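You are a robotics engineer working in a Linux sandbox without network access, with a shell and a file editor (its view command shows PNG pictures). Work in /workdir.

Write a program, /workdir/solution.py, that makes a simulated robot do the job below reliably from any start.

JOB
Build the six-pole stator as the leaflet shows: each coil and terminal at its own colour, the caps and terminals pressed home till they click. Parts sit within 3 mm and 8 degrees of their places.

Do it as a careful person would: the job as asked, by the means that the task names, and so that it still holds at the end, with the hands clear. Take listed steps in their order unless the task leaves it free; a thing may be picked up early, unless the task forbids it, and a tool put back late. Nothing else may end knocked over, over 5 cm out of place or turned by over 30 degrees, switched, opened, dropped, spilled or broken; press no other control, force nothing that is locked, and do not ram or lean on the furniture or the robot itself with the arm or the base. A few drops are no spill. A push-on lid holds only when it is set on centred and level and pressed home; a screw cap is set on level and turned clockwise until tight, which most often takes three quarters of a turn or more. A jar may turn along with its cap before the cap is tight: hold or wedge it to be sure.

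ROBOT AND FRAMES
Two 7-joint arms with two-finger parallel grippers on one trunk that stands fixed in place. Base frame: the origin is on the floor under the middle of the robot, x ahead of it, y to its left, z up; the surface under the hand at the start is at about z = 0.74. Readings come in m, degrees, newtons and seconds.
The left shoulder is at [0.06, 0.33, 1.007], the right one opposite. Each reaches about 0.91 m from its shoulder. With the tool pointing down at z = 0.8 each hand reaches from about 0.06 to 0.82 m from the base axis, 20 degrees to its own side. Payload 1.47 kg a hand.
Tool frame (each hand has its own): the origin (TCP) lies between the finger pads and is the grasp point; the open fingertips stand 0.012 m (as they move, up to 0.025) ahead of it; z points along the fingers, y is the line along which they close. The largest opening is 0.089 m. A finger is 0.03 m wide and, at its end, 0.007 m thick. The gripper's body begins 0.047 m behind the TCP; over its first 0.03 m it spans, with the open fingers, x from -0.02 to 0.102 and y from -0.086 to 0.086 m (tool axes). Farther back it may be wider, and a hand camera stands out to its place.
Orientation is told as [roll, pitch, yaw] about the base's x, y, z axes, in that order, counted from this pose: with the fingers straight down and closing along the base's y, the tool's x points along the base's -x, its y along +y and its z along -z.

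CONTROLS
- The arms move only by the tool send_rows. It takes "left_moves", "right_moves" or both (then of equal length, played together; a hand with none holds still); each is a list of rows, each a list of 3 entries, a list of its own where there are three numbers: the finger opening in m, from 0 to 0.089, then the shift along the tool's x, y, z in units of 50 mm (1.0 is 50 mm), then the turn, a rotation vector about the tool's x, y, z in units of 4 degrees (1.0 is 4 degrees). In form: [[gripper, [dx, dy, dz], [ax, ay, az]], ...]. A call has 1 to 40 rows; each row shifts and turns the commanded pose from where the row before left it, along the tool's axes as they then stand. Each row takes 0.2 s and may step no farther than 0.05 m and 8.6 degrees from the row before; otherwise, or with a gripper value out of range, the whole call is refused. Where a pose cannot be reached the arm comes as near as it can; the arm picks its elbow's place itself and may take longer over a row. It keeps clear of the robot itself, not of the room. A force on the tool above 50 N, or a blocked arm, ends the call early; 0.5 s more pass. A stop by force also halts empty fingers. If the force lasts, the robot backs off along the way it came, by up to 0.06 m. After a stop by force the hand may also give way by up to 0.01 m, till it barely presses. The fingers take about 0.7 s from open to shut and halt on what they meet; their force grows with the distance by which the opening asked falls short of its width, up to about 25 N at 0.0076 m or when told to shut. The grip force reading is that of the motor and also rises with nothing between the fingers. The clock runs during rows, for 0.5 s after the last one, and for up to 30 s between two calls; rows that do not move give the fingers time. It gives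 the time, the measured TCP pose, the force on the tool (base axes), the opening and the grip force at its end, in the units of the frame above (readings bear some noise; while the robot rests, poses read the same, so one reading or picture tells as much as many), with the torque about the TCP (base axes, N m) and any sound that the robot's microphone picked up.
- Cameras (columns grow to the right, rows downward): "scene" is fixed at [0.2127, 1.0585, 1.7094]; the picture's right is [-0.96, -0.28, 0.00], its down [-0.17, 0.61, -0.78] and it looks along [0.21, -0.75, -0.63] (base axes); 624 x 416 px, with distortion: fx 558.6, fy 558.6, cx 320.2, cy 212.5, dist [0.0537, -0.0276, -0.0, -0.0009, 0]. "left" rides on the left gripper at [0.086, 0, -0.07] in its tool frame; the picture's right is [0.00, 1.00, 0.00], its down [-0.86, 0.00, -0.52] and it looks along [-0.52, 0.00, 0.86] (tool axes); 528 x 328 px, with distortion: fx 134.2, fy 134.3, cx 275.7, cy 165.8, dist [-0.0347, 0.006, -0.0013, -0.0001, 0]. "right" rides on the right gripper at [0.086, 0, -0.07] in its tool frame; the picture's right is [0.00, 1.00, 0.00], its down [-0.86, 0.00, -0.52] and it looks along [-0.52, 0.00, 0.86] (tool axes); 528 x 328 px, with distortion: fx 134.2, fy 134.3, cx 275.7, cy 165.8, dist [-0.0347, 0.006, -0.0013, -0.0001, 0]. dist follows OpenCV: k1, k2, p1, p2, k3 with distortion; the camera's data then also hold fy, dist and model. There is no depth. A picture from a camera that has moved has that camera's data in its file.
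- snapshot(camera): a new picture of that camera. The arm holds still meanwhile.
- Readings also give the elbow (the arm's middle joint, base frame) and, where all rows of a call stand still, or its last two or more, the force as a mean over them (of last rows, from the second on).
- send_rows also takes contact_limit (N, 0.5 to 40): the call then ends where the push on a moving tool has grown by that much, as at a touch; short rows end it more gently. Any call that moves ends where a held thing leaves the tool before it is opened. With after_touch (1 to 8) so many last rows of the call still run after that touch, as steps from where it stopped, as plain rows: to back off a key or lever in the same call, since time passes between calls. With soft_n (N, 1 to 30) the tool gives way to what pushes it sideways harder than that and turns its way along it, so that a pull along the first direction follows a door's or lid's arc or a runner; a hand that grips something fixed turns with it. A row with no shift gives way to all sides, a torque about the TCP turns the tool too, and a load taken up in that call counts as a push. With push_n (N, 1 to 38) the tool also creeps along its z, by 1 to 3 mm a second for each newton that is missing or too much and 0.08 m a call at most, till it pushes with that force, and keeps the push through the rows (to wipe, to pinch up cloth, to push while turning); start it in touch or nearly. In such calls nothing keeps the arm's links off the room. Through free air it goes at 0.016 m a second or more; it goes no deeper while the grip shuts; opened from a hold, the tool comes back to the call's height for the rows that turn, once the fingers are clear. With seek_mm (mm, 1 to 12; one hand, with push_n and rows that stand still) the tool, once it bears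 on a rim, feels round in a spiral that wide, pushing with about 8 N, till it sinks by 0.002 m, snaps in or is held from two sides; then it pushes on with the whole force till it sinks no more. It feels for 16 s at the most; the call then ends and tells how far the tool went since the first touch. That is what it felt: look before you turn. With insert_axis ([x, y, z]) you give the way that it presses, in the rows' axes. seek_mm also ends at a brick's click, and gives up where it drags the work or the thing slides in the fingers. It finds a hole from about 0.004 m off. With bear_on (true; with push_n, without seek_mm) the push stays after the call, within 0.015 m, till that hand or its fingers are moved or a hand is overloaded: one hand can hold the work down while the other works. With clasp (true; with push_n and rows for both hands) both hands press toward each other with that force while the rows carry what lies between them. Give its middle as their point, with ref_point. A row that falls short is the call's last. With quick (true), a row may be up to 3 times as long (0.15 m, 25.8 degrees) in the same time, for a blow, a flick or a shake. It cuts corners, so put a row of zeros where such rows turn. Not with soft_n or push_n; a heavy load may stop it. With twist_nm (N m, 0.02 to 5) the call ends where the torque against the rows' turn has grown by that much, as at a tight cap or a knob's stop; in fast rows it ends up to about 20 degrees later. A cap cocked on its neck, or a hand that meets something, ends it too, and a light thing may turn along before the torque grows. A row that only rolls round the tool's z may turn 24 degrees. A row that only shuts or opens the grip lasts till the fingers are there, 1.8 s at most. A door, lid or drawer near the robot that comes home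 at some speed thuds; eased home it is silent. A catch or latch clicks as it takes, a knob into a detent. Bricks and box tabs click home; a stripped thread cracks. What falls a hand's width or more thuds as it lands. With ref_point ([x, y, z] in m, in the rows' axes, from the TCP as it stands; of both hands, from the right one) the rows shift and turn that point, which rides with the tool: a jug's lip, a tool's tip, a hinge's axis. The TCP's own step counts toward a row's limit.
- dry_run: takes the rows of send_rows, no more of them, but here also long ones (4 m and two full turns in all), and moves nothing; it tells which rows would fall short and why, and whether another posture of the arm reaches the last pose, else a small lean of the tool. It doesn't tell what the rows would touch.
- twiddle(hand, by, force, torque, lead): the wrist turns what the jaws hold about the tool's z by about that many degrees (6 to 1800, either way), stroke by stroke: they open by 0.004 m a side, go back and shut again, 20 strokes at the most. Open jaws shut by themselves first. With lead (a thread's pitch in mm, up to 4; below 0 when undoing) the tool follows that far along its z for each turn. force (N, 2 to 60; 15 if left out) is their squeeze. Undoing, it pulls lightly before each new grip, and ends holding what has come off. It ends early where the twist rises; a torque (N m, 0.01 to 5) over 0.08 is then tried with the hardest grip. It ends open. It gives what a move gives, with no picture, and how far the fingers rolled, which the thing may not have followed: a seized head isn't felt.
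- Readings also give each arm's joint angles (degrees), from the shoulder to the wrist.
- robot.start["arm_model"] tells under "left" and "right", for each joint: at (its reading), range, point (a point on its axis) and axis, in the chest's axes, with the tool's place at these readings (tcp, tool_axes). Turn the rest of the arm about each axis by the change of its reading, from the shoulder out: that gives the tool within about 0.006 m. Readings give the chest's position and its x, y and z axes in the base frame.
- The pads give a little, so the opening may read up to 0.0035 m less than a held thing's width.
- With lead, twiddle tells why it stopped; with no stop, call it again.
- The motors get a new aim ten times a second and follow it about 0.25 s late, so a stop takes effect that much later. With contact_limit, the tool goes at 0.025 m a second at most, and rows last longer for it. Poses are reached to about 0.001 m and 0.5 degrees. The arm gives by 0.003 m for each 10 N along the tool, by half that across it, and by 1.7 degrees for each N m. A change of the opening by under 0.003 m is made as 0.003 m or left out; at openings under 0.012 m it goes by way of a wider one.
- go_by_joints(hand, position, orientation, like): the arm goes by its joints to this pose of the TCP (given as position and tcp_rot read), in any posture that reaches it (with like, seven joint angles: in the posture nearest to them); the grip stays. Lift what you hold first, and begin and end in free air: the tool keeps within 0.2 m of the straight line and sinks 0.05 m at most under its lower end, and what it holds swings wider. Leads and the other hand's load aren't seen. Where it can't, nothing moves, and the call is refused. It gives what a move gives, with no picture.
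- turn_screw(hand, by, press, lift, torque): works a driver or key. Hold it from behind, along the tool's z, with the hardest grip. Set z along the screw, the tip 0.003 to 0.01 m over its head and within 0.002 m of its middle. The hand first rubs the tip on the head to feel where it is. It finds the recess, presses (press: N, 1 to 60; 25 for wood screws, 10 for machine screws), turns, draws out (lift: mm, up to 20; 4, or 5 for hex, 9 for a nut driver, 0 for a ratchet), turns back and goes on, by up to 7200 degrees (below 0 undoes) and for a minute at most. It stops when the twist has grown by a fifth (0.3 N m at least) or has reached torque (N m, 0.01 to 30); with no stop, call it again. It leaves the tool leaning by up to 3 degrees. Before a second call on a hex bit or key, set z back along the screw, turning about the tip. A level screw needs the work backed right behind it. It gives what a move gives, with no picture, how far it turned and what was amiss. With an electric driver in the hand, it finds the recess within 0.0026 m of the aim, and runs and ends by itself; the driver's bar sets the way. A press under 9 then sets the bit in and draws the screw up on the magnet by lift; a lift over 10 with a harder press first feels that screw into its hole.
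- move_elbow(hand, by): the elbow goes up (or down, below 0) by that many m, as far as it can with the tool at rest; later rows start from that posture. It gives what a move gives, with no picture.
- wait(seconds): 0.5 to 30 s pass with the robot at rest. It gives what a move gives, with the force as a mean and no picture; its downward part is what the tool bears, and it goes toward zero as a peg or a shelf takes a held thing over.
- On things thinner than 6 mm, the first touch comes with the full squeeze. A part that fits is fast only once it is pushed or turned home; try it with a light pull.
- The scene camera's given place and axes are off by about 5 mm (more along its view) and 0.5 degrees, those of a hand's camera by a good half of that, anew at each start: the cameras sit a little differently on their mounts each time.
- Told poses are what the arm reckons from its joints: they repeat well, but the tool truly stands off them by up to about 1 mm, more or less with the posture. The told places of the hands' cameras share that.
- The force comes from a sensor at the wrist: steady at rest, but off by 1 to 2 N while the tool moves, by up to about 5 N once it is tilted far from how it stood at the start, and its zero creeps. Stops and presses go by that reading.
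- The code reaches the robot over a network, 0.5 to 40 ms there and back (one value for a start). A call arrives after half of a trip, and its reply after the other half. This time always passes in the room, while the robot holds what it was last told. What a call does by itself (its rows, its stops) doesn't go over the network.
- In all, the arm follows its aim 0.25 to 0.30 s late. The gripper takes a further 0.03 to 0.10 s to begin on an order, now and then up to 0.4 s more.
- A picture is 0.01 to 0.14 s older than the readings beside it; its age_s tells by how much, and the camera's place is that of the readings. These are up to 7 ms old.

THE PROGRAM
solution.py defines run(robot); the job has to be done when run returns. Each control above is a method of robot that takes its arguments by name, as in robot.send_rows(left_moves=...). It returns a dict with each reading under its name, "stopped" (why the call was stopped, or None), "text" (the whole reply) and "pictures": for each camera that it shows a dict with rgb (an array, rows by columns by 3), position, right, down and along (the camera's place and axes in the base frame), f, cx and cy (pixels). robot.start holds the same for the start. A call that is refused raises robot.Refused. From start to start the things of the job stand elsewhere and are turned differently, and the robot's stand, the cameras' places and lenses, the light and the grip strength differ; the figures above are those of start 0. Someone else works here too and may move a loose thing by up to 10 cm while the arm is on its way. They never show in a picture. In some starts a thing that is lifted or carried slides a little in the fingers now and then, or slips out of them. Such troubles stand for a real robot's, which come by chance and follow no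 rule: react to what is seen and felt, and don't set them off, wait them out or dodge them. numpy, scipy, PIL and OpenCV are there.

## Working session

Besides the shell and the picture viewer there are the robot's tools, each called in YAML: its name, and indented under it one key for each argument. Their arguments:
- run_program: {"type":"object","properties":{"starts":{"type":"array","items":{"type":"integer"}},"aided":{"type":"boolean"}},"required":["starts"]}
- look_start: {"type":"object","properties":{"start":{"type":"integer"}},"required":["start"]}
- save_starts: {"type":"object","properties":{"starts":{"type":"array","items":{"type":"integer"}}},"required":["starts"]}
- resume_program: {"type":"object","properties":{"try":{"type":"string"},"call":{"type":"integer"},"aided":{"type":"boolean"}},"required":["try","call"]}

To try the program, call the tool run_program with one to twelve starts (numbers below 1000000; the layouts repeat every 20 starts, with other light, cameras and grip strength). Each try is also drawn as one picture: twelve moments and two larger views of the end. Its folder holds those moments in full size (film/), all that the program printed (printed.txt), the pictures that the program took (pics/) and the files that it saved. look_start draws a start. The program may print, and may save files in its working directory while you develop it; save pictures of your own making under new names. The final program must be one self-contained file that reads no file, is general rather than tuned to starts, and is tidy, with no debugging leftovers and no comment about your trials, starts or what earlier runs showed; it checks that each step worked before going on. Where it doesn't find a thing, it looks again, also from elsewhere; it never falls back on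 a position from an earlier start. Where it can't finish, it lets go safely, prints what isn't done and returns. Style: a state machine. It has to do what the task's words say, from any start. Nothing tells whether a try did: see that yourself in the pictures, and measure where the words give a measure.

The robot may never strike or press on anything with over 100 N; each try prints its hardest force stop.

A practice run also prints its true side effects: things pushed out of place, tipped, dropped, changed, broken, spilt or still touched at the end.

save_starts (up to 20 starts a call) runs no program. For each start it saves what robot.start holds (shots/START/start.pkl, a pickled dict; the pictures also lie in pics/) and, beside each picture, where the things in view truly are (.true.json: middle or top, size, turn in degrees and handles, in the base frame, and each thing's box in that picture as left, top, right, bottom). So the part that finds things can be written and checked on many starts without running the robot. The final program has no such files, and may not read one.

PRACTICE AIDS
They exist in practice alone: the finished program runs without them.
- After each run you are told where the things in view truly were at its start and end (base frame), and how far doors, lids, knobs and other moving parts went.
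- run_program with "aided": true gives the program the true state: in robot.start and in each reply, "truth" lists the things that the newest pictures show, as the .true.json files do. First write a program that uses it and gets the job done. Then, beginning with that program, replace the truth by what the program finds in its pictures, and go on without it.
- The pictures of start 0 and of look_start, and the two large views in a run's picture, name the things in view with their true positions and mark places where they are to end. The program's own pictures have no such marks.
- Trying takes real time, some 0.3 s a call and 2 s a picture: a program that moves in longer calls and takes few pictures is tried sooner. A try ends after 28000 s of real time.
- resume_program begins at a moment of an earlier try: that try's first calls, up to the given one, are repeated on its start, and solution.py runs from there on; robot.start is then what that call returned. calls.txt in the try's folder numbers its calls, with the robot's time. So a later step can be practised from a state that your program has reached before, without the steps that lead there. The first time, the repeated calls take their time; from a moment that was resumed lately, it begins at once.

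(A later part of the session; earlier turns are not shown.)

```bash
cd /workdir && sed -n 755,1290p solution.py
```

```text
# ------------------------------------------------------------------ finding things

BENCH = ((0.16, -0.72), (0.98, 0.72))
ROUND = ('cap', 'terminal')
FIXTURES = ('housing', 'leaflet', 'block')
UPRIGHT, LYING, IN_BLOCK = np.eye(4), turn('y', 90), shift(z=5.6 * MM)


def rolls(*angles):
    return [turn('z', angle) for angle in angles]


# For each kind: a point on it (mm) with the colour that shows there (its own, if none is given), the ways it
# usually rests, the other ways it may lie after a fall, and the turns after which it looks much the same.
Looks = namedtuple('Looks', 'key colour usual fallen mixups')
LOOKS = {
    'housing': Looks((0, 75, 51), 'yellow', [UPRIGHT], [], rolls(180)),
    'leaflet': Looks((20, 0, 38), 'white', [UPRIGHT], [], []),
    'ring': Looks((-52.9, 0, 13), 'green', [UPRIGHT], [], []),
    'block': Looks((0, 20, 17), 'wood', [UPRIGHT], [], []),
    'coil': Looks((0, 0, 62), '', [UPRIGHT], [LYING @ roll for roll in rolls(0, 42, 90, 180, 270, 318)], rolls(90, 180, 270)),
    'wedge': Looks((0, 0, 35), 'cream', [UPRIGHT], [LYING @ roll for roll in rolls(0, 120, 240)], rolls(60, 120, 180, 240, 300)),
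    'terminal': Looks((0, 0, 22), '', [LYING, IN_BLOCK], [], [shift(z=44 * MM) @ turn('x', 180)]),
    'cap': Looks((0, 0, 8), 'white', [UPRIGHT], [LYING, turn('y', 180)], []),
}
NEARBY = [shift(), *(shift(*way) for way in disc(2.5 * MM, count=6))]
ANY_ATTITUDE = [spin(vector) for vector in Rotation.random(900, random_state=0).as_rotvec()]


def is_upright(pose):
    return pose[2, 2] > 0.96


def is_square(pose):
    """Whether it stands or lies exactly level, as on the bare mat."""
    return min(abs(pose[2, 2]), np.linalg.norm(pose[2, :2])) < 0.002


def resting(shape, attitude):
    return shift(z=TABLE + max(0, -apply(attitude, shape.corners)[:, 2].min())) @ attitude


def votes_for(views, colour, heights, area):
    """A grid of points at some heights, and how well the pictures agree on a colour at each."""
    grid = np.stack(np.meshgrid(*(np.arange(low, high, 4 * MM) for low, high in zip(*area)), heights), -1)
    total, weight = np.zeros(grid.shape[:3]), np.full(grid.shape[:3], 3.0)
    for view in views:
        points = apply(inverse(view.pose), grid)
        cells, distances = view.camera.cells(points), np.linalg.norm(points, axis=-1)
        share = (distances < view.depth[cells]) / distances ** 2
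        total += share * (view.rewards[list(COLOURS).index(colour), cells] - view.explained[cells])
        weight += share
    return grid, ndimage.gaussian_filter(total / weight, (0.8, 0.8, 0.4))


def find_mat(views):
    """The lowest and highest x and y of the mat."""
    for view in views:
        view.hide_behind([])
    grid, votes = votes_for(views, 'mat', [TABLE], BENCH)
    return np.percentile(grid[ndimage.binary_opening(votes > 0.15, np.ones((7, 7, 1)))][:, :2], (0, 100), axis=0)


def spots_of(views, colour, heights, area, known):
    """Where a colour shows at some heights, outside the known things; the clearest places first."""
    grid, votes = votes_for(views, colour, heights, area)
    peaks = (votes == ndimage.maximum_filter(votes, (7, 7, 3))) & (votes > 0.05)
    spots = grid[peaks][np.argsort(-votes[peaks])]
    for thing in known:
        spots = spots[thing.shape.gap(apply(inverse(thing.pose), spots)) > (0.02 if thing.kind == 'leaflet' else 0)]
    return spots


def quality(views, thing):
    """How well the pictures bear the thing out: up to 1, and about -1 where they show the bare mat there.

    Each of its colours counts, small patches too. Also tells over how many pixels it shows.
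    """
    shape = thing.shape
    rewards, areas = np.sum([view.rewards_of(shape, thing.pose[None], 1) for view in views], axis=0)[:, 0]
    rewards, areas = np.bincount(shape.paint, rewards), np.bincount(shape.paint, areas)
    return np.sqrt(areas) @ (rewards / (areas + 8)) / (np.sqrt(areas).sum() + 1e-9), areas.sum()


def merit_of(views, thing):
    """Its quality and area; less quality where the pictures suit it all around, as on a bare table of its colour."""
    step = 0.6 * thing.shape.radius + 0.015
    rewards, areas = likeness(views, thing.shape, [shift(*way) @ thing.pose for way in disc(step, count=8)], 5)
    around = max(0, np.percentile(rewards / (areas + 15), 65) + 0.15)
    return np.subtract(quality(views, thing), (0 if thing.kind in ('housing', 'leaflet') else around, 0))


def settle(views, thing, poses, spread):
    """Tries the thing in the poses, and moves it to the best place near the three best of them that differ."""
    shape, starts = thing.shape, []
    every = max(1, len(shape.points) // 300)
    rewards, areas = likeness(views, shape, poses, every)
    for i in np.argsort(-rewards):
        if len(starts) < 3 and all(apart(poses[i], start)[1] > 50 for start in starts):
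            starts.append(poses[i])
    if (rewards / (areas + 15)).max() > -0.35:
        starts = [climb(views, shape, start, spread, every=every) for start in starts]
    thing.pose = starts[likeness(views, shape, starts)[0].argmax()]


def distance_to(thing, others):
    """How near the thing comes to the others."""
    points = apply(thing.pose, thing.shape.points)
    return min((other.shape.gap(apply(inverse(other.pose), points)).min() for other in others), default=np.inf)


def overlap(one, other):
    if np.linalg.norm(one.centre - other.centre) > one.shape.radius + other.shape.radius:
        return False
    for a, b in ((one, other), (other, one)):
        inner = (a.shape.points - 3.5 * MM * a.shape.normals)[::5]
        if (b.shape.gap(apply(inverse(b.pose) @ a.pose, inner)) < -2.1 * MM).mean() > 0.06:
            return True
    return False


def has_room(guess, things):
    """Whether it can rest there among the things. Only a standing terminal reaches into one, the block."""
    holders = ['block'] if guess.kind == 'terminal' and is_upright(guess.pose) and is_square(guess.pose) else []
    foot = apply(guess.pose, guess.shape.corners)[:, 2].min() - TABLE
    borne = foot < 6 * MM or distance_to(guess, things) < 5 * MM
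    return foot > -6 * MM and borne and [thing.kind for thing in things if overlap(guess, thing)] == holders


def candidates(views, kind, colour, count, known, area, fallen):
    """Yields sets of poses in which such a thing may be, each with how far it may be off them.

    A part that has fallen may also lie anyhow on the other things.
    """
    looks, shape = LOOKS[kind], shape_of(kind, colour)
    key, slack = np.array(looks.key) * MM, max(4, 80 * shape.radius)
    for attitude in looks.usual + (looks.fallen if fallen else []):
        rest = resting(shape, attitude)
        place = apply(rest, key)
        angles = [0] if kind in ROUND and abs(rest[2, 2]) > 0.5 else range(-75, 76, 15) if kind == 'leaflet' else range(0, 360, 15)
        for spot in spots_of(views, looks.colour or colour, [place[2]], area, known)[:6 + 3 * count]:
            yield [shift(*spot) @ roll @ shift(*-place) @ rest for roll in rolls(*angles)], freedom([slack, slack, 0], [0, 0, 12])
    if fallen and kind not in FIXTURES:
        for spot in spots_of(views, looks.colour or colour, TABLE + np.arange(6, 125, 8) * MM, area, known)[:5 + count]:
            for attitudes in ([roll @ attitude for attitude in looks.usual + looks.fallen for roll in rolls(*range(0, 360, 15))], ANY_ATTITUDE):
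                yield [shift(*spot) @ attitude @ shift(*-key) for attitude in attitudes], freedom([4] * 3, [9] * 3)


def find(views, wanted, known, area, fallen=False):
    """Looks for the wanted things, given as (kind, colour), among the known ones. Gives those found."""
    wanted, found = list(wanted), []
    for kind in LOOKS:
        guesses = []
        for colour in sorted({colour for name, colour in wanted if name == kind}):
            for view in views:
                view.hide_behind([*known, *found])
            for poses, spread in candidates(views, kind, colour, wanted.count((kind, colour)), [*known, *found], area, fallen):
                guess = Thing(kind, colour, None)
                settle(views, guess, poses, spread)
                merit, pixels = merit_of(views, guess)
                merit -= 0 if is_square(guess.pose) else 0.1
                guesses.append((merit * pixels ** (0.25 if fallen else 0), merit, guess))
        for _, merit, guess in sorted(guesses, key=lambda entry: -entry[0]):
            if merit > 0.15 and (kind, guess.colour) in wanted and has_room(guess, [*known, *found]):
                wanted.remove((kind, guess.colour))
                found.append(guess)
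    return found


def fit_ring(views, ring, frame, spread, others):
    """Its tracks all look alike, so the fit starts from several places and turns. Tells the share of edges found."""
    for changes in (NEARBY, rolls(0, -2, 2, -4.5, 4.5), NEARBY):
        share = best_fit(views, ring, [ring.pose @ change for change in changes], frame, spread, others)
    return share


def lookalikes(thing):
    """Its pose, and others in which it would look much the same. A cap looks alike from all sides."""
    looks, middle = LOOKS[thing.kind], thing.shape.centre
    if thing.kind == 'cap' and (thing.views or not is_upright(thing.pose)):
        attitudes = [UPRIGHT, turn('y', 180), *(roll @ LYING for roll in rolls(*range(0, 360, 45)))]
        return [thing.pose] + [shift(*thing.centre) @ attitude @ shift(*-middle) for attitude in attitudes]
    return [thing.pose] + [thing.pose @ change for change in looks.mixups if thing.kind not in ROUND or not is_upright(thing.pose)]


def refine(views, thing, others, spread):
    """Fits a resting thing's edges to the pictures, either way round. Tells what share of them was found."""
    if thing.kind == 'leaflet':
        return 1.0
    frame, results = shift(*thing.centre), []
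    for start in lookalikes(thing):
        for view in views:
            view.hide_behind(others)
        thing.pose = climb(views, thing.shape, start, np.minimum(spread, freedom([4, 4, 2], [5, 5, 12])),
                           every=max(1, len(thing.shape.points) // 600))
        if thing.kind == 'ring':
            share = fit_ring(views, thing, frame, spread, others)
        else:
            share = adjust(views, [(thing, frame, spread)], others)[0]
        score = share + (0.3 if thing.kind == 'coil' else 1) * quality(views, thing)[0] + 0.03 * is_upright(thing.pose)
        results.append((score, share, thing.pose))
    _, share, thing.pose = max(results, key=lambda result: result[0])
    return share


# ------------------------------------------------------------------ planning

Step = namedtuple('Step', 'kind colour angle')
ORDER = ([[Step('coil', colour, angle) for angle in MARKS if MARKS[angle] == colour] for colour in ('yellow', 'green', 'red')]
         + [[Step('wedge', '', angle) for angle in range(0, 360, 60)], [Step('ring', '', 0)], [Step('cap', '', angle) for angle in STUDS]]
         + [[Step('terminal', colour, angle)] for angle, colour in SOCKETS.items()])

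# In mm. A part's seat lies at `radius` and `height` on its `base`, and the hand needs `room` there. From `hover`
# above the seat the part is lowered to `mouth`, `wide` further outward, where the way in is widest. It then
# moves to `snug` outward and goes on down to `lowest`. It has gone in once it is less than `inside` above its seat.
Seat = namedtuple('Seat', 'base radius height room hover mouth wide snug lowest inside')
SEATS = {
    'coil': Seat('housing', 47.2, 6, -1, 53, 40, -2.3, 0.3, -2, 24),
    'wedge': Seat('housing', 53.1, 6, -2.5, 75, 51, 1.8, -0.6, 13, 33),
    'ring': Seat('housing', 0, 75, 0, 24, 19, 0, 0, -2, 7),
    'cap': Seat('housing', 76, 84, 0, 15, 10, 0, 0, -2, 3.3),
    'terminal': Seat('ring', 52.9, 2, 2.5, 20, 15, 0, 0, -2, 7.5),
}

STEEPEST = 66

# The tool's pose in the part's frame, the width between the pads, and how unwelcome the grasp is.
Grasp = namedtuple('Grasp', 'tool width cost')
# One transfer: to the seat of `step`, or without a step to a place on the mat.
Move = namedtuple('Move', 'arm part grasp opening goal step cost')


def seat_pose(step, base):
    seat = SEATS[step.kind]
    return base.pose @ turn('z', step.angle) @ shift(seat.radius * MM, 0, seat.height * MM)


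def lean_of(tool):
    return np.degrees(np.arccos(np.clip(-tool[2, 2], -1, 1)))


def pinches(point, azimuth, width, bite, leans=(), cost=0):
    """Grasps around a point (mm) that close across the part: from its top, and leaning by the given angles.

    The fingertips reach `bite` past the point. They may also take it with a corner of their pads.
    """
    angles = sorted({lean * s for lean in leans for s in (1, -1)} - {0})
    holds = [(0, 0, bite)] + [(0, aside, bite) for aside in (10.8, -10.8) if 0 in leans]
    holds += [(lean, aside, 4.2 if aside else bite) for lean in angles for aside in (0, 10.8, -10.8)]
    frame = shift(*np.array(point) * MM) @ turn('z', azimuth)
    return [Grasp(frame @ turn('y', lean) @ DOWN @ shift(aside * MM, 0, reach * MM - tip_ahead(width * MM)),
                  width * MM, cost + abs(lean) / 20 + (0.3 if lean else 2) * bool(aside)) for lean, aside, reach in holds]


def end_pinches(part, height, widths):
    """Grasps that close along a lying part, in its line or level. `widths`: by the angle to its axis, seen from above."""
    azimuth, tilt = heading(part.pose[2, :2]), np.degrees(np.arccos(np.clip(part.pose[2, 2], -1, 1)))
    frames = [shift(z=height * MM) @ turn('z', azimuth) @ turn('y', angle) @ DOWN
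              for angle in ((90, tilt) if 4 < abs(tilt - 90) < 25 else (90,))]
    holds = [(0, aside) for aside in (0, 6, -6, 10.5, -10.5)] + list(itertools.product((20, -20, 40, -40), (10.5, -10.5)))
    return [Grasp(frame @ turn('z', side + skew) @ turn('y', lean) @ shift(aside * MM, 0, 4.6 * MM - tip_ahead(width * MM)),
                  width * MM, 5 + (abs(aside) + abs(lean)) / 20 + 2 * bool(skew))
            for frame in frames for skew, width in widths.items() for side in (90, -90) for lean, aside in holds]


def bites(grasp, points):
    """Whether the pads reach past the widest place between them, so that the part isn't squeezed out."""
    local = apply(inverse(grasp.tool), points)
    across = local[(np.abs(local[:, 0]) < 0.014) & (local[:, 2] < tip_ahead(grasp.width) - 2 * MM), 1]
    return len(across) > 0 and np.ptp(across) > grasp.width - 1.2 * MM


def grasps_for(part):
    """The ways to take a part as it lies. Azimuth 180 puts the hand's camera on the part's +x side."""
    kind, upright = part.kind, is_upright(part.pose)
    level, leans = heading(part.pose[2, :2]), (0, 15, 30, 45, 60, 90, 105, 120, 135, 150, 180)
    azimuths = range(0, 360, 30) if abs(part.pose[2, 2]) > 0.96 else (level, level + 180)
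    if kind == 'ring':
        angles = (56, -56, 30, -30, 82, -82) if upright else (56, -56, 30, -30, 82, -82, 135, -135)
        return [grasp for angle in angles for side in (90, -90) for grasp in pinches(
            (*turned((50.7, 0), angle), 5), angle + side, 21, 4, (15,) if upright else leans[:4], abs(abs(angle) - 56) / 50)]
< truncated lines 284-295 >
...hape.points / MM
    for height, cost in {'coil': ((30, 1), (42, 1.5), (16, 2), (63, 4)), 'wedge': ((62, 1), (65, 1.5), (42, 3), (12, 3))}[kind]:
        for azimuth in (level, level + 180, 0, 90, 180, 270):
            across = turned(points[np.abs(points[:, 2] - height) < 6, :2], -azimuth)[:, 1]
            middle = turned((0, (across.min() + across.max()) / 2), azimuth)
            skew = abs(np.sin(np.radians(2 * azimuth)))
            grasps += pinches((*middle, height), azimuth, np.ptp(across), 5, leans, cost + skew)
    return [grasp for grasp in grasps if bites(grasp, part.shape.points)]


def points_of(things):
    return np.concatenate([np.zeros((0, 3))] + [apply(thing.pose, thing.shape.points[::2]) for thing in things])


def clearance(tool, opening, points):
    """How far the hand stays from the points."""
    local = apply(inverse(tool), points)
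    local = local[(local[:, 2] < 0.035) & (np.abs(local[:, 0]) < 0.12) & (np.abs(local[:, 1]) < 0.1)]
    return hand_shape(round(opening / MM)).gap(local).min() if len(local) else 1.0


def backed(tool, by):
    return tool @ shift(z=-by)


def sweep(start, goal, twist):
    """Poses from start to goal: the wrist goes straight, the lean changes evenly, and the hand turns by so many degrees."""
    first, last = (rotvec(pose @ inverse(straightened(pose))) for pose in (start, goal))
    poses = []
    for share in np.linspace(0, 1, 13):
        pose = spin(first + (last - first) * share) @ turn('z', twist * share) @ straightened(start)
        poses.append(shift(*wrist_of(start) + (wrist_of(goal) - wrist_of(start)) * share - wrist_of(pose)) @ pose)
    return poses


def at_ease(arm, tool):
    """The tool's pose, straightened and far enough from the shoulder to turn freely."""
    away = tool[:2, 3] - arm.chain.shoulder[:2]
    return shift(*unit(away) * max(0, 0.34 - np.linalg.norm(away))) @ straightened(tool)


class Planner:
    """Chooses arm, grasp and goal for a part, clear of the other things. `setbacks`: (arm, pose, cost) of what went wrong."""

    def __init__(self, arms, things, mat, working, setbacks):
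        self.arms, self.things, self.mat, self.working, self.setbacks = arms, things, mat, working, setbacks
        self.leaflets = [thing for thing in things if thing.kind == 'leaflet']

    def one(self, kind):
        return next(thing for thing in self.things if thing.kind == kind)

    def off_leaflet(self, tool, corners, margin=0.012):
        return all(leaflet.shape.gap(apply(inverse(leaflet.pose) @ tool, corners)).min() > margin for leaflet in self.leaflets)

    def room(self, tool, opening, points):
        """The hand's clearance; below zero where it meets the table or the leaflet."""
        corners = hand_shape(round(opening / MM)).corners
        if apply(tool, corners)[:, 2].min() < TABLE + MM or not self.off_leaflet(tool, corners):
            return -1.0
        return clearance(tool, opening, points)

    def strain(self, arm, tool):
        """How awkward it is for the arm to work at this pose and to rise from it; infinite if it can't."""
        chain, wrist = arm.chain, wrist_of(tool)
        if any(np.linalg.norm((wrist - other.chain.shoulder)[:2]) < (0.18 if other is arm else 0.3) for other in self.arms):
            return np.inf
        joints, away = chain.solve(tool), backed(tool, 0.04)
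        above = raised(away, max(0.06, TABLE + 0.16 - away[2, 3]))
        higher = [None] if joints is None else [chain.follow(joints, pose) for pose in (away, above)]
        if any(posture is None or not chain.allows(posture) for posture in higher):
            return np.inf
        stretch = max(0, 55 - np.degrees(min(posture[3] for posture in higher))) / 15
        crossing = 12 * max(0, -chain.outward * min(wrist[1], tool[1, 3], key=lambda y: chain.outward * y) - 0.1)
        crowding = 40 * max(0, 0.16 - np.linalg.norm(wrist[:2]))
        failures = sum(cost for failed, pose, cost in self.setbacks if failed is arm and all(np.less(apart(pose, tool), (0.02, 20))))
        return abs(np.degrees(joints[2])) / 30 + stretch + crossing + crowding + failures

    def takings(self, part, grasp, points):
        """For each arm that can take the part so: the opening to come down with, and the cost."""
        tool = part.pose @ grasp.tool
        if clearance(grasp.tool, grasp.width + 2 * MM, part.shape.points) < 0:
            return []
        for play, cost in ((14 * MM, 0), (7 * MM, 0.7)):
            room = min(self.room(pose, grasp.width + play, points) for pose in (tool, backed(tool, 0.02), backed(tool, 0.04)))
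            if room > 1.5 * MM:
                cost += max(0, 6 - room / MM) / 3
                costs = {arm: cost + self.strain(arm, tool) + 0.7 * (arm is not self.working) for arm in self.arms}
                return [(arm, grasp.width + play, cost) for arm, cost in costs.items() if cost < np.inf]
        return []

    def moves(self, part, goals, limit=30):
        """Yields the best move of the part to each goal, cheapest first. Goals are (pose, step, cost)."""
        points = points_of([thing for thing in self.things if thing is not part])
        grasps, options = grasps_for(part), []
        for g, grasp in enumerate(grasps):
            lean = lean_of(part.pose @ grasp.tool)
            for n, (goal, step, cost) in enumerate(goals if lean < STEEPEST else []):
                ends = np.array([lean, lean_of(goal @ grasp.tool)])
                if ends[1] < STEEPEST and not (step and grasp.cost > 0.7 and part.kind in ('coil', 'wedge')):
                    options.append((cost + grasp.cost + ends @ ends / 40 ** 2, g, n))
        takings, ready, given = {}, [], set()
        for cost, g, n in sorted(option for option in options if option[0] < limit) + [(limit, None, None)]:
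            while ready and ready[0][0] < cost + 0.05:
                *_, goal, move = heapq.heappop(ready)
                if goal not in given:
                    given.add(goal)
                    yield move
            if g is None or n in given:
                continue
            if g not in takings:
                takings[g] = self.takings(part, grasps[g], points)
            (goal, step, _), grasp = goals[n], grasps[g]
            tool = raised(goal, max(2, SEATS[part.kind].lowest) * MM if step else 0) @ grasp.tool
            room = self.room(tool, grasp.width + (4 if step else 10) * MM, points) / MM if takings[g] else -np.inf
            if room > (SEATS[part.kind].room if step else 4):
                cost += max(0, 6 - room) / 2 if part.kind in ROUND else 0
                for arm, opening, taking in takings[g]:
                    total = cost + taking + self.strain(arm, tool)
                    heapq.heappush(ready, (total, g, arm.side, n, Move(arm, part, grasp, opening, goal, step, total)))

    def seats_for(self, steps):
        azimuths = range(0, 360, 15 if steps[0].kind == 'terminal' else 30) if steps[0].kind in ROUND else (0,)
        return [(seat_pose(step, self.one(SEATS[step.kind].base)) @ turn('z', azimuth), step, 0) for step in steps for azimuth in azimuths]

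    def free_spots(self, part):
        """Places on the mat with much room around them, not far from the part and the housing."""
        points = points_of([thing for thing in self.things if thing is not part])[::3, :2]
        lows, highs = np.maximum(self.mat[0] + 0.07, (0.3, -0.5)), np.minimum(self.mat[1] - 0.07, (0.7, 0.5))
        grid = np.stack(np.meshgrid(*(np.arange(low, high, 0.02) for low, high in zip(lows, highs))), -1).reshape(-1, 2)
        room = spatial.cKDTree(points).query(grid)[0] - part.shape.radius
        far = sum(np.linalg.norm(grid - thing.centre[:2], axis=1) for thing in (part, self.one('housing')))
        far += 4 * np.maximum(0, np.min([np.linalg.norm(grid - arm.chain.shoulder[:2], axis=1) for arm in self.arms], axis=0) - 0.52)
        spots = []
        for i in np.argsort(0.08 * far - np.minimum(room, 0.06)):
            if room[i] > 0.008 and all(np.linalg.norm(grid[i] - spot) > 0.09 for spot in spots) and self.on_open_mat(grid[i]):
                spots.append(grid[i])
        return spots[:6]

    def on_open_mat(self, spot):
        return self.off_leaflet(np.eye(4), np.array([[*spot, TABLE + MM]]), 0.05)

    def rests(self, part, attitudes):
        """Goals on free spots of the mat: in the part's usual attitude, and in the given ones."""
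        goals, spots = [], self.free_spots(part)
        for attitude, cost in [(LOOKS[part.kind].usual[0], 0)] + [(attitude, 4) for attitude in attitudes]:
            rest = resting(part.shape, attitude)
            rest = shift(*-apply(rest, part.shape.centre)[:2]) @ rest
            if part.kind in ROUND and abs(rest[2, 2]) < 0.5 and abs(part.pose[2, 2]) < 0.96:
                rest = rest @ turn('z', 180 - heading(part.pose[2, :2]))
            goals += [(shift(*spot) @ roll @ rest, None, cost + 0.4 * rank)
                      for rank, spot in enumerate(spots) for roll in rolls(*range(0, 360, 30))]
        return goals

    def way(self, part, seats, stops):
        """The first move on the part's way to a seat with so many stops on the mat, at the whole way's cost; or None."""
        if not stops:
            return next(self.moves(part, seats, 12), None) if is_square(part.pose) else None
        ways, attitudes = [], LOOKS[part.kind].fallen if stops > 1 else [LYING] if part.kind == 'cap' else []
        for move in itertools.islice(self.moves(part, self.rests(part, attitudes)), 40 if stops == 1 else 12):
            then = Planner(self.arms, [thing for thing in self.things if thing is not part], self.mat, move.arm, self.setbacks)
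            onward = then.way(Thing(part.kind, part.colour, move.goal), seats, stops - 1)
            ways += [move._replace(cost=move.cost + onward.cost)] if onward else []
            if len(ways) >= (10 if stops == 1 else 1):
                break
        return min(ways, key=lambda move: move.cost, default=None)

    def clearing(self, thing, loose, reach):
        """A move that takes a loose part from within reach of the thing to farther away, or None."""
        def distance(place):
            return np.linalg.norm((place - thing.centre)[:2])
        for part in sorted(loose, key=lambda part: distance(part.centre)):
            if part is not thing and distance(part.centre) < reach:
                goals = self.rests(part, LOOKS[part.kind].fallen)
                goals = [goal for goal in goals if distance(apply(goal[0], part.shape.centre)) > reach + 0.02]
                if move := next(self.moves(part, goals), None):
                    return move
        return None

    def tipping(self, part):
        """For an upturned cap: a move that sets it down aslant, so that it falls on its side, or else one to the open mat."""
        tilts = (120, 180) if part.kind == 'cap' and part.pose[2, 2] < -0.9 else ()
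        return next((move for tilt in tilts for move in self.moves(part, self.rests(part, [turn('y', tilt)]))), None)

    def plan(self, loose, steps):
        """The next move toward one of the steps, or None. What lies on the housing comes off it first."""
        housing, seats = self.one('housing'), self.seats_for(steps)
        parts = [part for part in loose if (part.kind, part.colour) == (steps[0].kind, steps[0].colour)]
        parts.sort(key=lambda part: np.linalg.norm(part.centre - housing.centre))
        move = self.clearing(housing, loose, 0.085)
        for stops in range(3):
            ways = [] if move else [way for part in parts if (way := self.way(part, seats, stops))]
            move = move or min(ways, key=lambda way: round(2 * way.cost), default=None)
        for part in parts:
            move = move or self.tipping(part) or self.clearing(part, loose, 0.11)
        return move

    def pressing(self, point):
        """The arm and the pose that put the shut fingertips on a point from above."""
        points, options = points_of(self.things), []
        for lean, azimuth in itertools.product((0, 12), range(0, 360, 30)):
            tool = shift(*point) @ turn('z', azimuth) @ turn('x', lean) @ DOWN @ shift(z=-tip_ahead(0))
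            room = self.room(tool, 0, points[np.linalg.norm(points[:, :2] - point[:2], axis=1) > 9 * MM])
            options += [(lean / 4 + self.strain(arm, tool) + max(0, 3 - room / MM) / 2 + 3 * (arm is not self.working)
                         + apart(arm.aim, tool)[1] / 300, arm, tool) for arm in self.arms]
        return min(options, key=lambda option: option[0])[1:]

    def within_reach(self, arm, tool):
        """The pose, drawn toward easy reach and away from the leaflet as far as need be."""
        corners = hand_shape(round(OPEN / MM)).corners
        home = arm.chain.shoulder[:2] * (1, 0.5) + (0.34, 0)
        for share in np.linspace(0, 1, 21):
            pose = shift(*(home - tool[:2, 3]) * share) @ tool
            if self.off_leaflet(pose, corners, 0.025) and arm.chain.solve(pose) is not None:
                return pose
        return pose

    def ground_under(self, points, margin):
        """The height of the highest thing within the margin of each point."""
        def cells(places):
            return tuple(np.clip((places[..., :2] + (0, 0.75)) // 0.005, 0, 299).astype(int).T)
        tops, heights = points_of([thing for thing in self.things if thing.kind != 'leaflet']), np.full((300, 300), TABLE)
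        np.maximum.at(heights, cells(tops), tops[:, 2])
        size = 2 * round(margin / 0.005) + 1
        return cv2.dilate(heights, cv2.getStructuringElement(cv2.MORPH_ELLIPSE, (size, size)))[cells(points)].T

    def lifted(self, path, body, loaded):
        """The path at a safe height. A load goes low where it can, so that it wouldn't fall far."""
        points = np.array([apply(pose, body) for pose in path])
        ground = self.ground_under(points, 0.025) if loaded else np.maximum(self.ground_under(points, 0.06), TABLE + 0.07)
        needs = np.array([pose[2, 3] for pose in path]) + (ground + 0.016 - points[..., 2]).max(1)
        lowest = np.linspace(path[0][2, 3], path[-1][2, 3], len(path))
        lowest[1:-1] *= not loaded
        needs = np.maximum(ndimage.maximum_filter1d(needs, 3), lowest)
        heights = np.minimum(np.maximum.accumulate(needs), np.maximum.accumulate(needs[::-1])[::-1])
        return [at_height(pose, height) for pose, height in zip(path, heights)]

    def routes(self, arm, goal, load=None):
        """Yields paths that lead the hand over all things to the goal. `load`: the corners of what it holds."""
        hand = hand_shape(round(max(arm.opening, arm.width) / MM))
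        body = np.concatenate([hand.corners, hand.points] + ([] if load is None else [load]))
        for twist, ends in itertools.product(arm.twists_to(goal), ((arm.aim, goal), (at_ease(arm, arm.aim), at_ease(arm, goal)))):
            for pull in (0, 0.05, 0.1, 0.16, 0.24, 0.32):
```

```bash
cd /workdir && sed -n 1290,1560p solution.py
```

```text
            for pull in (0, 0.05, 0.1, 0.16, 0.24, 0.32):
                pulled = [shift(-np.clip(pose[0, 3] - 0.35, 0, pull)) @ pose for pose in ends]
                path = [arm.aim] + steps_along([arm.aim, *sweep(*pulled, twist), goal], 0.03, 7.5)
                path = self.lifted(path, body, load is not None)
                if all(self.off_leaflet(pose, body, 0.01) for pose in path[2:-2]):
                    break
            yield path + [goal]


# ------------------------------------------------------------------ the job

ON_TABLE = freedom([5, 5, 0.001], [0.001, 0.001, 20])
ASKEW = freedom([5, 5, 2.5], [4, 4, 20])
IN_FINGERS = freedom([2, 1.5, 3], [2, 3, 3])
IN_SEAT = freedom([0.7, 0.7, 2], [1, 1, 2])
AS_SEEN_NOW = freedom([1.5, 1.5, 0.3], [0.01, 0.01, 0.3])
ALL_THINGS = [(kind, '') for kind in FIXTURES] + [(step.kind, step.colour) for steps in ORDER for step in steps]

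# Where a hand looks from, beside the housing on its own side: ahead, outward, height, and its turn.
LOOKOUTS = ((0.1, 0.15, 0.97, 0), (0.12, 0.4, 0.97, 30), (-0.1, 0.42, 0.97, 50), (-0.02, 0.28, 0.95, 180),
            (0.0, 0.02, 0.9, 180), (0.0, 0.02, 0.9, 90), (-0.02, 0.0, 0.9, 0), (0.0, 0.0, 0.9, -90))

# Offsets in mm along and across the pads from where the pictures put a seat, in the order in which they are tried.
PECKS = sorted(itertools.product(np.arange(-3.7, 3, 1.1), np.arange(-1.6, 1.7, 0.8)),
               key=lambda offset: np.hypot(offset[0] + 0.35, 1.7 * offset[1]))[:19]
# The pads centre what they hold, so an offset that a picture shows between them is partly the camera's own error.
# A terminal's socket is measured from just as near, and there the error cancels.
PADS, CAMERA_SHARE = np.array([0, 0, 0.02]), np.array([0.3, 0.85, 0])
PRESS_FORCES = (12, 18, 24, 31, 38, 43, 47)
MOST_TRIES = 20


def looking_down(x, y, z, yaw):
    return tool_pose([x, y, z], [0, 0, yaw])


class Builder:
    """The state machine. Each state is a method that returns the next one."""

    def __init__(self, robot):
        self.robot, self.sounds = robot, Counter()
        self.arms = [Arm(robot, side, self.sounds) for side in ('left', 'right')]
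        self.cameras = {arm: Camera(robot.start['pictures'][arm.side], arm.pose) for arm in self.arms}
        self.arm = None
        self.mat, self.things, self.lost = np.array(BENCH), [], []
        self.seated, self.unclicked, self.loosened = {}, set(), []
        self.move, self.origin, self.held = None, None, None
        self.tries, self.setbacks, self.doubtful = Counter(), [], False

    def run(self):
        state = self.survey
        while state:
            try:
                state = state()
            except (self.robot.Refused, ValueError, LookupError):
                state = self.report if state == self.finish else self.recover if self.may_try('recover') else self.finish

    # -------------------------------------------------------------- helpers

    @property
    def planner(self):
        return Planner(self.arms, self.things, self.mat, self.arm, self.setbacks)

    def one(self, kind):
        return next((thing for thing in self.things if thing.kind == kind), None)

    def others(self, *things):
        return [thing for thing in self.things if thing not in things]

    def loose_parts(self):
        return [thing for thing in self.others(*(move.part for move in self.seated.values())) if thing.kind not in FIXTURES]

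    def missing(self):
        return list((Counter(ALL_THINGS) - Counter((thing.kind, thing.colour) for thing in self.things)).elements())

    def open_steps(self):
        """What is left of the leaflet's present step."""
        return next(filter(None, ([step for step in steps if step not in self.seated] for steps in ORDER)), [])

    def may_try(self, what):
        """Counts one more try at the present step. Tells whether there have been few enough."""
        self.tries[what] += 1
        return self.tries[what] <= MOST_TRIES

    def forget(self, thing):
        self.things = self.others(thing)
        self.lost.append(thing)

    def holding(self):
        return self.arm.width > 3 * MM

    def holding_well(self):
        """Whether the fingers stand as far apart as planned. That matters less on the way to the mat."""
        slack = 0 if self.move.step else 5 * MM
        return self.holding() and -5 * MM - slack < self.arm.width - self.move.grasp.width < 3 * MM + slack

    def look(self):
        picture = self.robot.snapshot(camera=self.arm.side)['pictures'][self.arm.side]
        return View(self.cameras[self.arm], picture, self.arm.width)

    def travel(self, goal, load=None):
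        """Takes the working hand over all things to the pose. Tells whether it got there.

        Where no path suits the arm's posture, it takes up a new one: above the goal, or else within easy reach.
        """
        arm = self.arm
        for relief in (goal, looking_down(0.42, 0.25 * arm.chain.outward, 1.0, 0), None):
            path = next(filter(arm.can_follow, self.planner.routes(arm, goal, load)), None)
            if path and arm.move(*path[:-1]) and not (relief is goal and arm.wound_up()):
                break
            if relief is None or (path and arm.stopped):
                return False
            above = self.planner.within_reach(arm, at_height(relief, max(relief[2, 3], TABLE + 0.2)))
            if not arm.move(at_height(arm.aim, max(arm.aim[2, 3], above[2, 3]))) and arm.stopped:
                return False
            arm.jump(above)
        if apart(arm.aim, goal)[0] > MM and not arm.feel(goal, 8, 0.005):
            return False
        arm.trim()
        return not arm.stopped

    def park(self):
        outward = self.arm.chain.outward
        self.travel(looking_down(0.32, 0.56 * outward, 1.04, 45 * outward))
        self.arm = None

    def use(self, arm):
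        if self.arm not in (None, arm):
            self.park()
        self.arm = arm

    def look_from(self, x, y, z, yaw):
        self.arm.opening = OPEN
        self.travel(self.planner.within_reach(self.arm, looking_down(x, y, z, yaw)))
        return self.look()

    def add(self, views, fallen):
        """Looks for the missing things in the pictures."""
        found = find(views, self.missing(), self.things, self.mat, fallen)
        self.things += found
        for thing in found:
            best = sorted(views, key=lambda view: -view.rewards_of(thing.shape, thing.pose[None], 5)[1].sum())[:5]
            thing.views = best if fallen or self.play_of(thing) is ASKEW else []
            share = refine(best, thing, self.others(thing), self.play_of(thing))
            if fallen and share < (0.42 if thing.kind == 'cap' else 0.2):
                self.things.remove(thing)

    def play_of(self, thing):
        """How far a resting thing may be from its reckoned pose."""
        if is_upright(thing.pose) and is_square(thing.pose):
            return ON_TABLE
        propped = distance_to(thing, self.others(thing)) < 0
        return ON_TABLE if thing.kind in ROUND and is_square(thing.pose) and not propped else ASKEW

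    def forget_moved(self, views):
        """Forgets the loose parts that the pictures no longer show in their places. Tells whether there were any."""
        gone = []
        for thing in self.loose_parts():
            near = [view for view in views if np.linalg.norm(view.pose[:3, 3] - thing.centre) < 0.33]
            for view in near:
                view.hide_behind(self.others(thing))
            near = [view for view in near if view.share_shown(thing) > 0.5]
            merit, area = quality(near, thing) if near else (0, 0)
            if merit < 0 and area > 30:
                gone.append(thing)
        for thing in gone:
            self.forget(thing)
        return bool(gone)

    def seat_seen(self, view, part, step):
        """The pose of the part's seat as this picture shows it, and whether its edges and colours bear that out."""
        base = self.one(SEATS[part.kind].base)
        reckoned = base.pose
        share = best_fit([view], base, [reckoned @ place for place in NEARBY], reckoned, AS_SEEN_NOW, [*self.others(part), part])
        seat, sure, base.pose = seat_pose(step, base), share + quality([view], base)[0] > 0.7, reckoned
        return unrolled(seat, part.pose) if part.kind in ROUND else seat, sure

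    def slid_in(self, views):
        """Whether a missing part has fallen right into its seat. Then that is taken as the present move."""
        for step in self.open_steps():
            if (step.kind, step.colour) in self.missing():
                seat = seat_pose(step, self.one(SEATS[step.kind].base))
                part = Thing(step.kind, step.colour, seat)
                share = best_fit(views, part, [seat, raised(seat, 2 * MM)], seat, IN_SEAT, self.things)
                if share > 0.4 and all(np.greater(quality(views, part), (0.15, 100))):
                    self.things, self.move = [*self.things, part], Move(self.arm, part, None, OPEN, seat, step, 0)
                    return True
        return False

    def place_stator(self, pose):
        """Reckons the housing at this pose, with the seated parts in their seats."""
        self.one('housing').pose = pose
        for step, move in self.seated.items():
            move.part.pose = seat_pose(step, self.one(SEATS[step.kind].base))

    # -------------------------------------------------------------- states: getting to know the bench

    def survey(self):
        """Finds the housing, measures each camera's mount on it, and then finds all the other things."""
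        left, right = self.arms
        self.use(right)
        views = [View(self.cameras[arm], self.robot.start['pictures'][arm.side], arm.width) for arm in self.arms]
        for arm in (left, right):
            self.use(arm)
            outward = arm.chain.outward
            own = [self.look_from(0.38, 0.13 * outward, 0.97, 5 * outward)]
            for x, y, yaw in ((0.46, 0, 0), (0.42, 0.3, -30), (0.42, -0.05, -40), (0.4, 0.1, 180)):
                if not (self.one('housing') and self.one('leaflet')):
                    own.append(self.look_from(x, y * outward, 1.0, yaw * outward))
                    wanted = [(kind, '') for kind in ('housing', 'leaflet') if not self.one(kind)]
                    self.things += find(views + own, wanted, self.things, find_mat(views + own))
            housing = self.one('housing')
            if housing is None:
                return self.finish
            x, y = housing.pose[:2, 3]
            own += [self.look_from(x + ahead, y + aside * outward, z, yaw * outward) for ahead, aside, z, yaw in LOOKOUTS]
            housing.pose = climb(own, housing.shape, housing.pose, ON_TABLE, every=10)
            for reaches in ((6, 5, 4, 3, 2), (3, 2, 1.5, 1.2)):
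                adjust(own, [(housing, housing.pose, ON_TABLE * 2)], reaches=reaches, mounts=True)
                refine(own, housing, [], ON_TABLE)
            views += own
        views = views[2:]
        self.mat = find_mat(views)
        self.things = [housing]
        self.add(views, False)
        return self.choose

    def search(self):
        """Looks for missing things from several sides: where they were last, and then all over the mat."""
        if not self.may_try('search'):
            return self.finish
        sought = {(thing.kind, thing.colour) for thing in self.lost + self.open_steps()}
        twist, (x, y) = 23 * (self.tries['search'] - 1), self.one('housing').pose[:2, 3]
        rounds = [[(*thing.centre[:2], 0.92, twist + yaw) for yaw in (0, 90, 180, 270)] for thing in self.lost[-2:]]
        sides = [[(x + ahead, y + aside * outward, z, twist + yaw * outward) for ahead, aside, z, yaw in LOOKOUTS[:6]] for outward in (1, -1)]
        rounds += sorted(sides, key=lambda poses: abs(poses[0][1] - (rounds or sides)[0][0][1]))
        views = []
        for poses in rounds:
            distances = {arm: np.linalg.norm(arm.chain.shoulder[:2] - poses[1][:2]) for arm in self.arms}
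            if distances.get(self.arm, 1) > 0.62:
                self.use(min(distances, key=distances.get))
            views += [self.look_from(*pose) for pose in poses]
            self.forget_moved(views)
            slid_in = self.slid_in(views)
            self.add(views, True)
            if slid_in or sought.isdisjoint(self.missing()):
                break
        self.lost = []
        return self.judge if slid_in else self.choose

    def relocate(self):
        """Looks whether the housing has been moved, and if so, where to."""
        housing, self.doubtful = self.one('housing'), False
        self.tries['relocate'] += 1
        before, offsets = housing.pose, np.arange(-14, 15) * 8 * MM
        views = [self.look_from(*before[:2, 3], 0.97, yaw + 17 * self.tries['relocate']) for yaw in (-130, -10, 110)]
        poses, fits = [before], [(0.4, before)]
        for roll in rolls(*range(-45, 46, 10)):
            settle(views, housing, [shift(x, y) @ before @ roll for x in offsets for y in offsets], freedom([6, 6, 0], [0, 0, 4]))
            poses.append(housing.pose)
        for pose in poses:
            self.place_stator(pose)
            fits.append((best_fit(views, housing, [pose], pose, ON_TABLE, self.others(housing), (4, 3, 2, 1.5, 1.2)), housing.pose))
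        best = max(fits, key=lambda fit: fit[0])[1]
        self.place_stator(before if all(np.less(apart(before, best), (2.5 * MM, 1.5))) else best)
        return self.choose

    # -------------------------------------------------------------- states: fetching a part

    def choose(self):
        """Plans the next move for the leaflet's next step."""
```

```bash
cd /workdir && sed -n 1560,1830p solution.py
```

```text
        """Plans the next move for the leaflet's next step."""
        if self.doubtful:
            return self.relocate
        steps = self.open_steps()
        if self.sounds['pop'] or not (steps or self.loosened):
            return self.inspect
        if self.loosened:
            move = self.seated[self.loosened[0]]
            self.move = move._replace(goal=move.part.pose)
            return self.press
        self.move = self.planner.plan(self.loose_parts(), steps)
        if self.move is None:
            for part in self.loose_parts():
                if (part.kind, part.colour) == (steps[0].kind, steps[0].colour):
                    self.forget(part)
            return self.search
        if not self.may_try('move'):
            return self.finish
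        self.use(self.move.arm)
        return self.approach

    def approach(self):
        """Goes to the part, and checks on the way that it and its neighbours still are where they were."""
        arm, part, planned = self.arm, self.move.part, self.move.part.pose
        tool = planned @ self.move.grasp.tool
        arm.opening = self.move.opening
        if not self.travel(raised(backed(tool, 0.04), 0.055)):
            self.setbacks.append((arm, tool, 6))
            return self.choose
        views, wary = [self.look()], self.tries['search'] < 4
        if wary and self.forget_moved(views):
            return self.search
        arm.feel(backed(tool, 0.04), 6, 0.005)
        views.append(self.look())
        share = refine(views + part.views, part, self.others(part), self.play_of(part))
        part.views = part.views and (views + part.views)[:9]
        if quality(views, part)[0] < (0.1 if wary else -0.1) or (wary and share < 0.25):
            self.setbacks.append((arm, tool, 1))
            self.forget(part)
            return self.search
        if part.kind in ROUND:
            part.pose = unrolled(part.pose, planned)
        return self.grasp if all(np.less(apart(planned, part.pose), (4 * MM, 7))) else self.choose

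    def grasp(self):
        """Comes down on the part, shuts the fingers and measures how the part sits in them."""
        arm, part, grasp = self.arm, self.move.part, self.move.grasp
        tool = part.pose @ grasp.tool
        spare = max(0, TABLE + 5 * MM - apply(tool, hand_shape(round(grasp.width / MM)).corners)[:, 2].min())
        if arm.feel(raised(backed(tool, 0.025), spare), 6, 0.005):
            arm.trim()
            if arm.feel(raised(tool, spare), 5, 0.004):
                arm.feel(tool, 2.5, 0.001)
                arm.grip(0)
        if arm.opening > 0 or not self.holding_well():
            return self.let_be
        view, self.origin = self.look(), part.pose
        poses = [at_height(view.tool @ shift(y=y * MM) @ inverse(grasp.tool), part.pose[2, 3]) for y in (0, -1.5, 1.5)]
        best_fit([view], part, poses, shift(*part.centre), freedom([1.5, 1.5, 0.2], [0.5, 0.5, 2]), self.others(part))
        self.held, self.things = inverse(view.tool) @ part.pose, self.others(part)
        if part.kind != 'terminal':
            self.held = shift(*(PADS - apply(self.held @ grasp.tool, PADS)) * CAMERA_SHARE) @ self.held
        if arm.feel(raised(arm.aim, 0.02), 25, 0.005):
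            return self.carry
        if self.holding():
            return self.let_be
        self.setbacks.append((arm, tool, 2))
        return self.dropped

    def let_be(self):
        """The part can't be taken in this way, or isn't where it seemed to be."""
        arm, move = self.arm, self.move
        self.setbacks.append((arm, move.part.pose @ move.grasp.tool, 5))
        arm.grip(max(move.opening, arm.width + 4 * MM))
        arm.move(backed(arm.aim, 0.04), stride=0.01)
        self.held = None
        self.forget(move.part)
        return self.search

    def carry(self):
        """Takes the part to just above its goal."""
        arm, move = self.arm, self.move
        tool = move.goal @ inverse(self.held)
        hover = raised(tool, SEATS[move.part.kind].hover * MM if move.step else 0.015)
        self.travel(hover, apply(self.held, move.part.shape.corners))
        if not self.holding():
            return self.dropped
        if all(np.less(apart(arm.pose, hover), (8 * MM, 4))):
            return self.set_down if not move.step else self.align if self.holding_well() else self.put_back
        return self.set_down if move.goal is self.origin else self.put_back

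    def dropped(self):
        """The part has left the fingers."""
        self.move.part.pose, self.held = self.arm.pose @ self.held, None
        self.forget(self.move.part)
        self.arm.move(raised(self.arm.aim, 0.03), stride=0.01)
        return self.search

    def put_back(self):
        """The part can't be fitted as it is held: it goes back to where it lay, to be taken anew."""
        self.setbacks.append((self.arm, self.move.goal @ self.move.grasp.tool, 2))
        self.move, self.doubtful = self.move._replace(goal=self.origin, step=None), True
        return self.carry

    def set_down(self):
        """Lowers the part till it stands."""
        arm = self.arm
        height = (self.move.goal @ inverse(self.held))[2, 3]
        if arm.feel(at_height(arm.aim, height + 0.01), 4, 0.004):
            arm.feel(at_height(arm.aim, height - 1.5 * MM), 3, 0.0015)
        return self.release if self.holding() else self.dropped

    def release(self):
        """Opens the fingers and draws the hand back."""
        arm, move, part = self.arm, self.move, self.move.part
        arm.grip(max(arm.width + (4.5 if move.step else 10) * MM, 0.0125))
        part.pose, part.views, self.held = arm.pose @ self.held, [], None
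        if not move.step:
            part.pose = shift(*(part.centre - apply(move.goal, part.shape.centre))[:2]) @ move.goal
        self.things.append(part)
        arm.move(backed(arm.aim, 0.025), raised(backed(arm.aim, 0.04), 0.015), stride=0.01)
        return self.check if move.step else self.choose

    # -------------------------------------------------------------- states: fitting it

    def align(self):
        """Measures where the seat is. The ring, which may yield in the fingers, is measured in the same picture."""
        part, view = self.move.part, self.look()
        part.pose = view.tool @ self.held
        if part.kind == 'ring':
            pads = view.tool @ shift(z=0.02)
            poses = [pads @ shift(0, y * MM, z * MM) @ turn('z', yaw) @ inverse(pads) @ grip
                     for grip in (part.pose, view.tool @ inverse(self.move.grasp.tool))
                     for y, z, yaw in itertools.product((0, -2.7, 2.7), (-1, 3), (0, -3, 3))]
            best_fit([view], part, poses, pads, IN_FINGERS, self.things)
            share = fit_ring([view], part, pads, IN_FINGERS, self.things)
            self.held = inverse(view.tool) @ part.pose
            if share < 0.5:
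                return self.put_back
        seat, sure = self.seat_seen(view, part, self.move.step)
        self.move = self.move._replace(goal=seat)
        return self.insert if sure or self.tries['relocate'] else self.put_back

    def insert(self):
        """Lowers the part into its seat by feel, trying beside the seat if it is held up."""
        arm, kind, goal = self.arm, self.move.part.kind, self.move.goal
        seat, tool = SEATS[kind], goal @ inverse(self.held)
        across = unit(tool[:3, 1] * (1, 1, 0))
        ways, outward = np.c_[np.cross(UP, across), across] * MM, goal[:3, 0] * MM
        force, stride = (4 if kind == 'ring' else 7), (0.003 if kind in ('coil', 'wedge') else 0.0015)
        self.sounds['click'] = 0
        for offset in PECKS:
            wide, snug = (shift(*ways @ offset + outward * by) @ tool for by in (seat.wide, seat.snug))
            if arm.move(at_height(arm.aim, tool[2, 3] + seat.hover * MM), raised(wide, seat.hover * MM), stride=0.005):
                arm.trim()
                if arm.feel(raised(wide, seat.mouth * MM), 4, 0.003) and (seat.wide == seat.snug or arm.move(raised(snug, seat.mouth * MM))):
                    arm.feel(raised(snug, seat.lowest * MM), force, stride)
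            if not self.holding():
                return self.dropped
            if self.sounds['click']:
                return self.release
            if arm.pose[2, 3] - tool[2, 3] < seat.inside * MM:
                return self.rattle if kind in ROUND else self.release
        return self.put_back

    def rattle(self):
        """A small part that has slid in the fingers may have gone down beside its seat. Then nothing holds it from the side."""
        arm, lowest = self.arm, (self.move.goal @ inverse(self.held))[2, 3] + 1.5 * MM
        middle = at_height(arm.aim, max(arm.pose[2, 3], lowest))
        arm.move(middle)
        before = arm.pose
        arm.feel(middle @ shift(y=5 * MM), 4, 0.001)
        free = (inverse(before) @ arm.pose)[1, 3] > 3.4 * MM
        arm.move(middle)
        return self.dropped if not self.holding() else self.put_back if free else self.release

    def check(self):
        """Looks whether the part stands in its seat, and how deep."""
        part, step = self.move.part, self.move.step
        self.arm.grip(0.06)
        view = self.look()
        seat, _ = self.seat_seen(view, part, step)
        best_fit([view], part, [seat, at_height(seat, part.pose[2, 3])], seat, freedom([0.5, 0.5, 3], [1, 1, 2]),
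                 self.others(part), (4, 3, 2, 1.5, 1.2))
        if quality([view], part)[0] < 0:
            self.forget(part)
            return self.search
        self.move = self.move._replace(goal=seat)
        return self.judge

    def judge(self):
        """Decides what a part that stands in its seat still needs."""
        part, seat = self.move.part, self.move.goal
        proud = part.pose[2, 3] - seat[2, 3]
        if part.kind == 'ring':
            return self.note_seated if proud < 2.5 * MM else self.choose
        part.pose = raised(seat, max(0, proud))
        return self.press if part.kind in ROUND or proud > 3.5 * MM else self.note_seated

    def press(self):
        """Presses the part home with the shut fingertips; one that has a catch, harder and harder till it clicks."""
        move, part = self.move, self.move.part
        arm, tool = self.planner.pressing(apply(move.goal, (0, 0, part.shape.corners[:, 2].max())))
        self.use(arm)
        arm.opening = 0
        if self.travel(raised(tool, part.pose[2, 3] - move.goal[2, 3] + 0.012)):
            arm.feel(raised(tool, -0.003), 3, 0.0015)
            for force in PRESS_FORCES if part.kind in ROUND else PRESS_FORCES[:1]:
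                going = arm.push(force)
                if self.sounds['click'] or not going:
                    break
            arm.aim = arm.pose
        home = self.sounds['click'] or move.step in self.loosened if part.kind in ROUND else arm.pose[2, 3] - tool[2, 3] < 2 * MM
        arm.move(raised(arm.aim, 0.04), stride=0.015)
        arm.trim()
        self.tries['press'] += 1
        if not home and self.tries['press'] < 3:
            self.setbacks.append((arm, tool, 2))
            return self.check
        if not home:
            self.unclicked.add(move.step)
        return self.note_seated

    def note_seated(self):
        move = self.move
        self.seated[move.step], self.tries, self.setbacks, self.sounds['click'] = move, Counter(), [], 0
        self.place_stator(self.one('housing').pose)
        self.loosened = [step for step in self.loosened if step != move.step]
        return self.choose

    # -------------------------------------------------------------- states: the end

    def inspect(self):
        """Looks the stator over from two sides. After a catch was heard to pop, all are pressed again."""
        x, y = self.one('housing').pose[:2, 3]
        views = [self.look_from(x, y, 0.92, yaw) for yaw in (-130, 130)]
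        for step, move in list(self.seated.items()):
            if step.kind in ROUND:
                for view in views:
                    view.hide_behind(self.others(move.part))
                if quality(views, move.part)[0] < 0:
                    self.forget(self.seated.pop(step).part)
        if self.sounds.pop('pop', 0):
            self.loosened = [step for step in self.seated if step.kind in ROUND]
        return self.search if self.lost else self.choose if self.open_steps() or self.loosened else self.finish

    def recover(self):
        """A call was refused, or a reckoning had no result. What the hand holds goes back to where it lay."""
        for arm in self.arms:
            arm.aim = arm.pose
        return self.put_back if self.held is not None else self.choose if self.one('housing') else self.survey

    def finish(self):
        if self.arm:
            self.park()
        return self.report

    def report(self):
        left = [step for steps in ORDER for step in steps if step not in self.seated or step in self.unclicked]
        print('Not done: ' + ', '.join(f'{step.colour} {step.kind} at {step.angle} degrees'.strip() for step in left) if left else 'Done.')


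def run(robot):
    Builder(robot).run()
```

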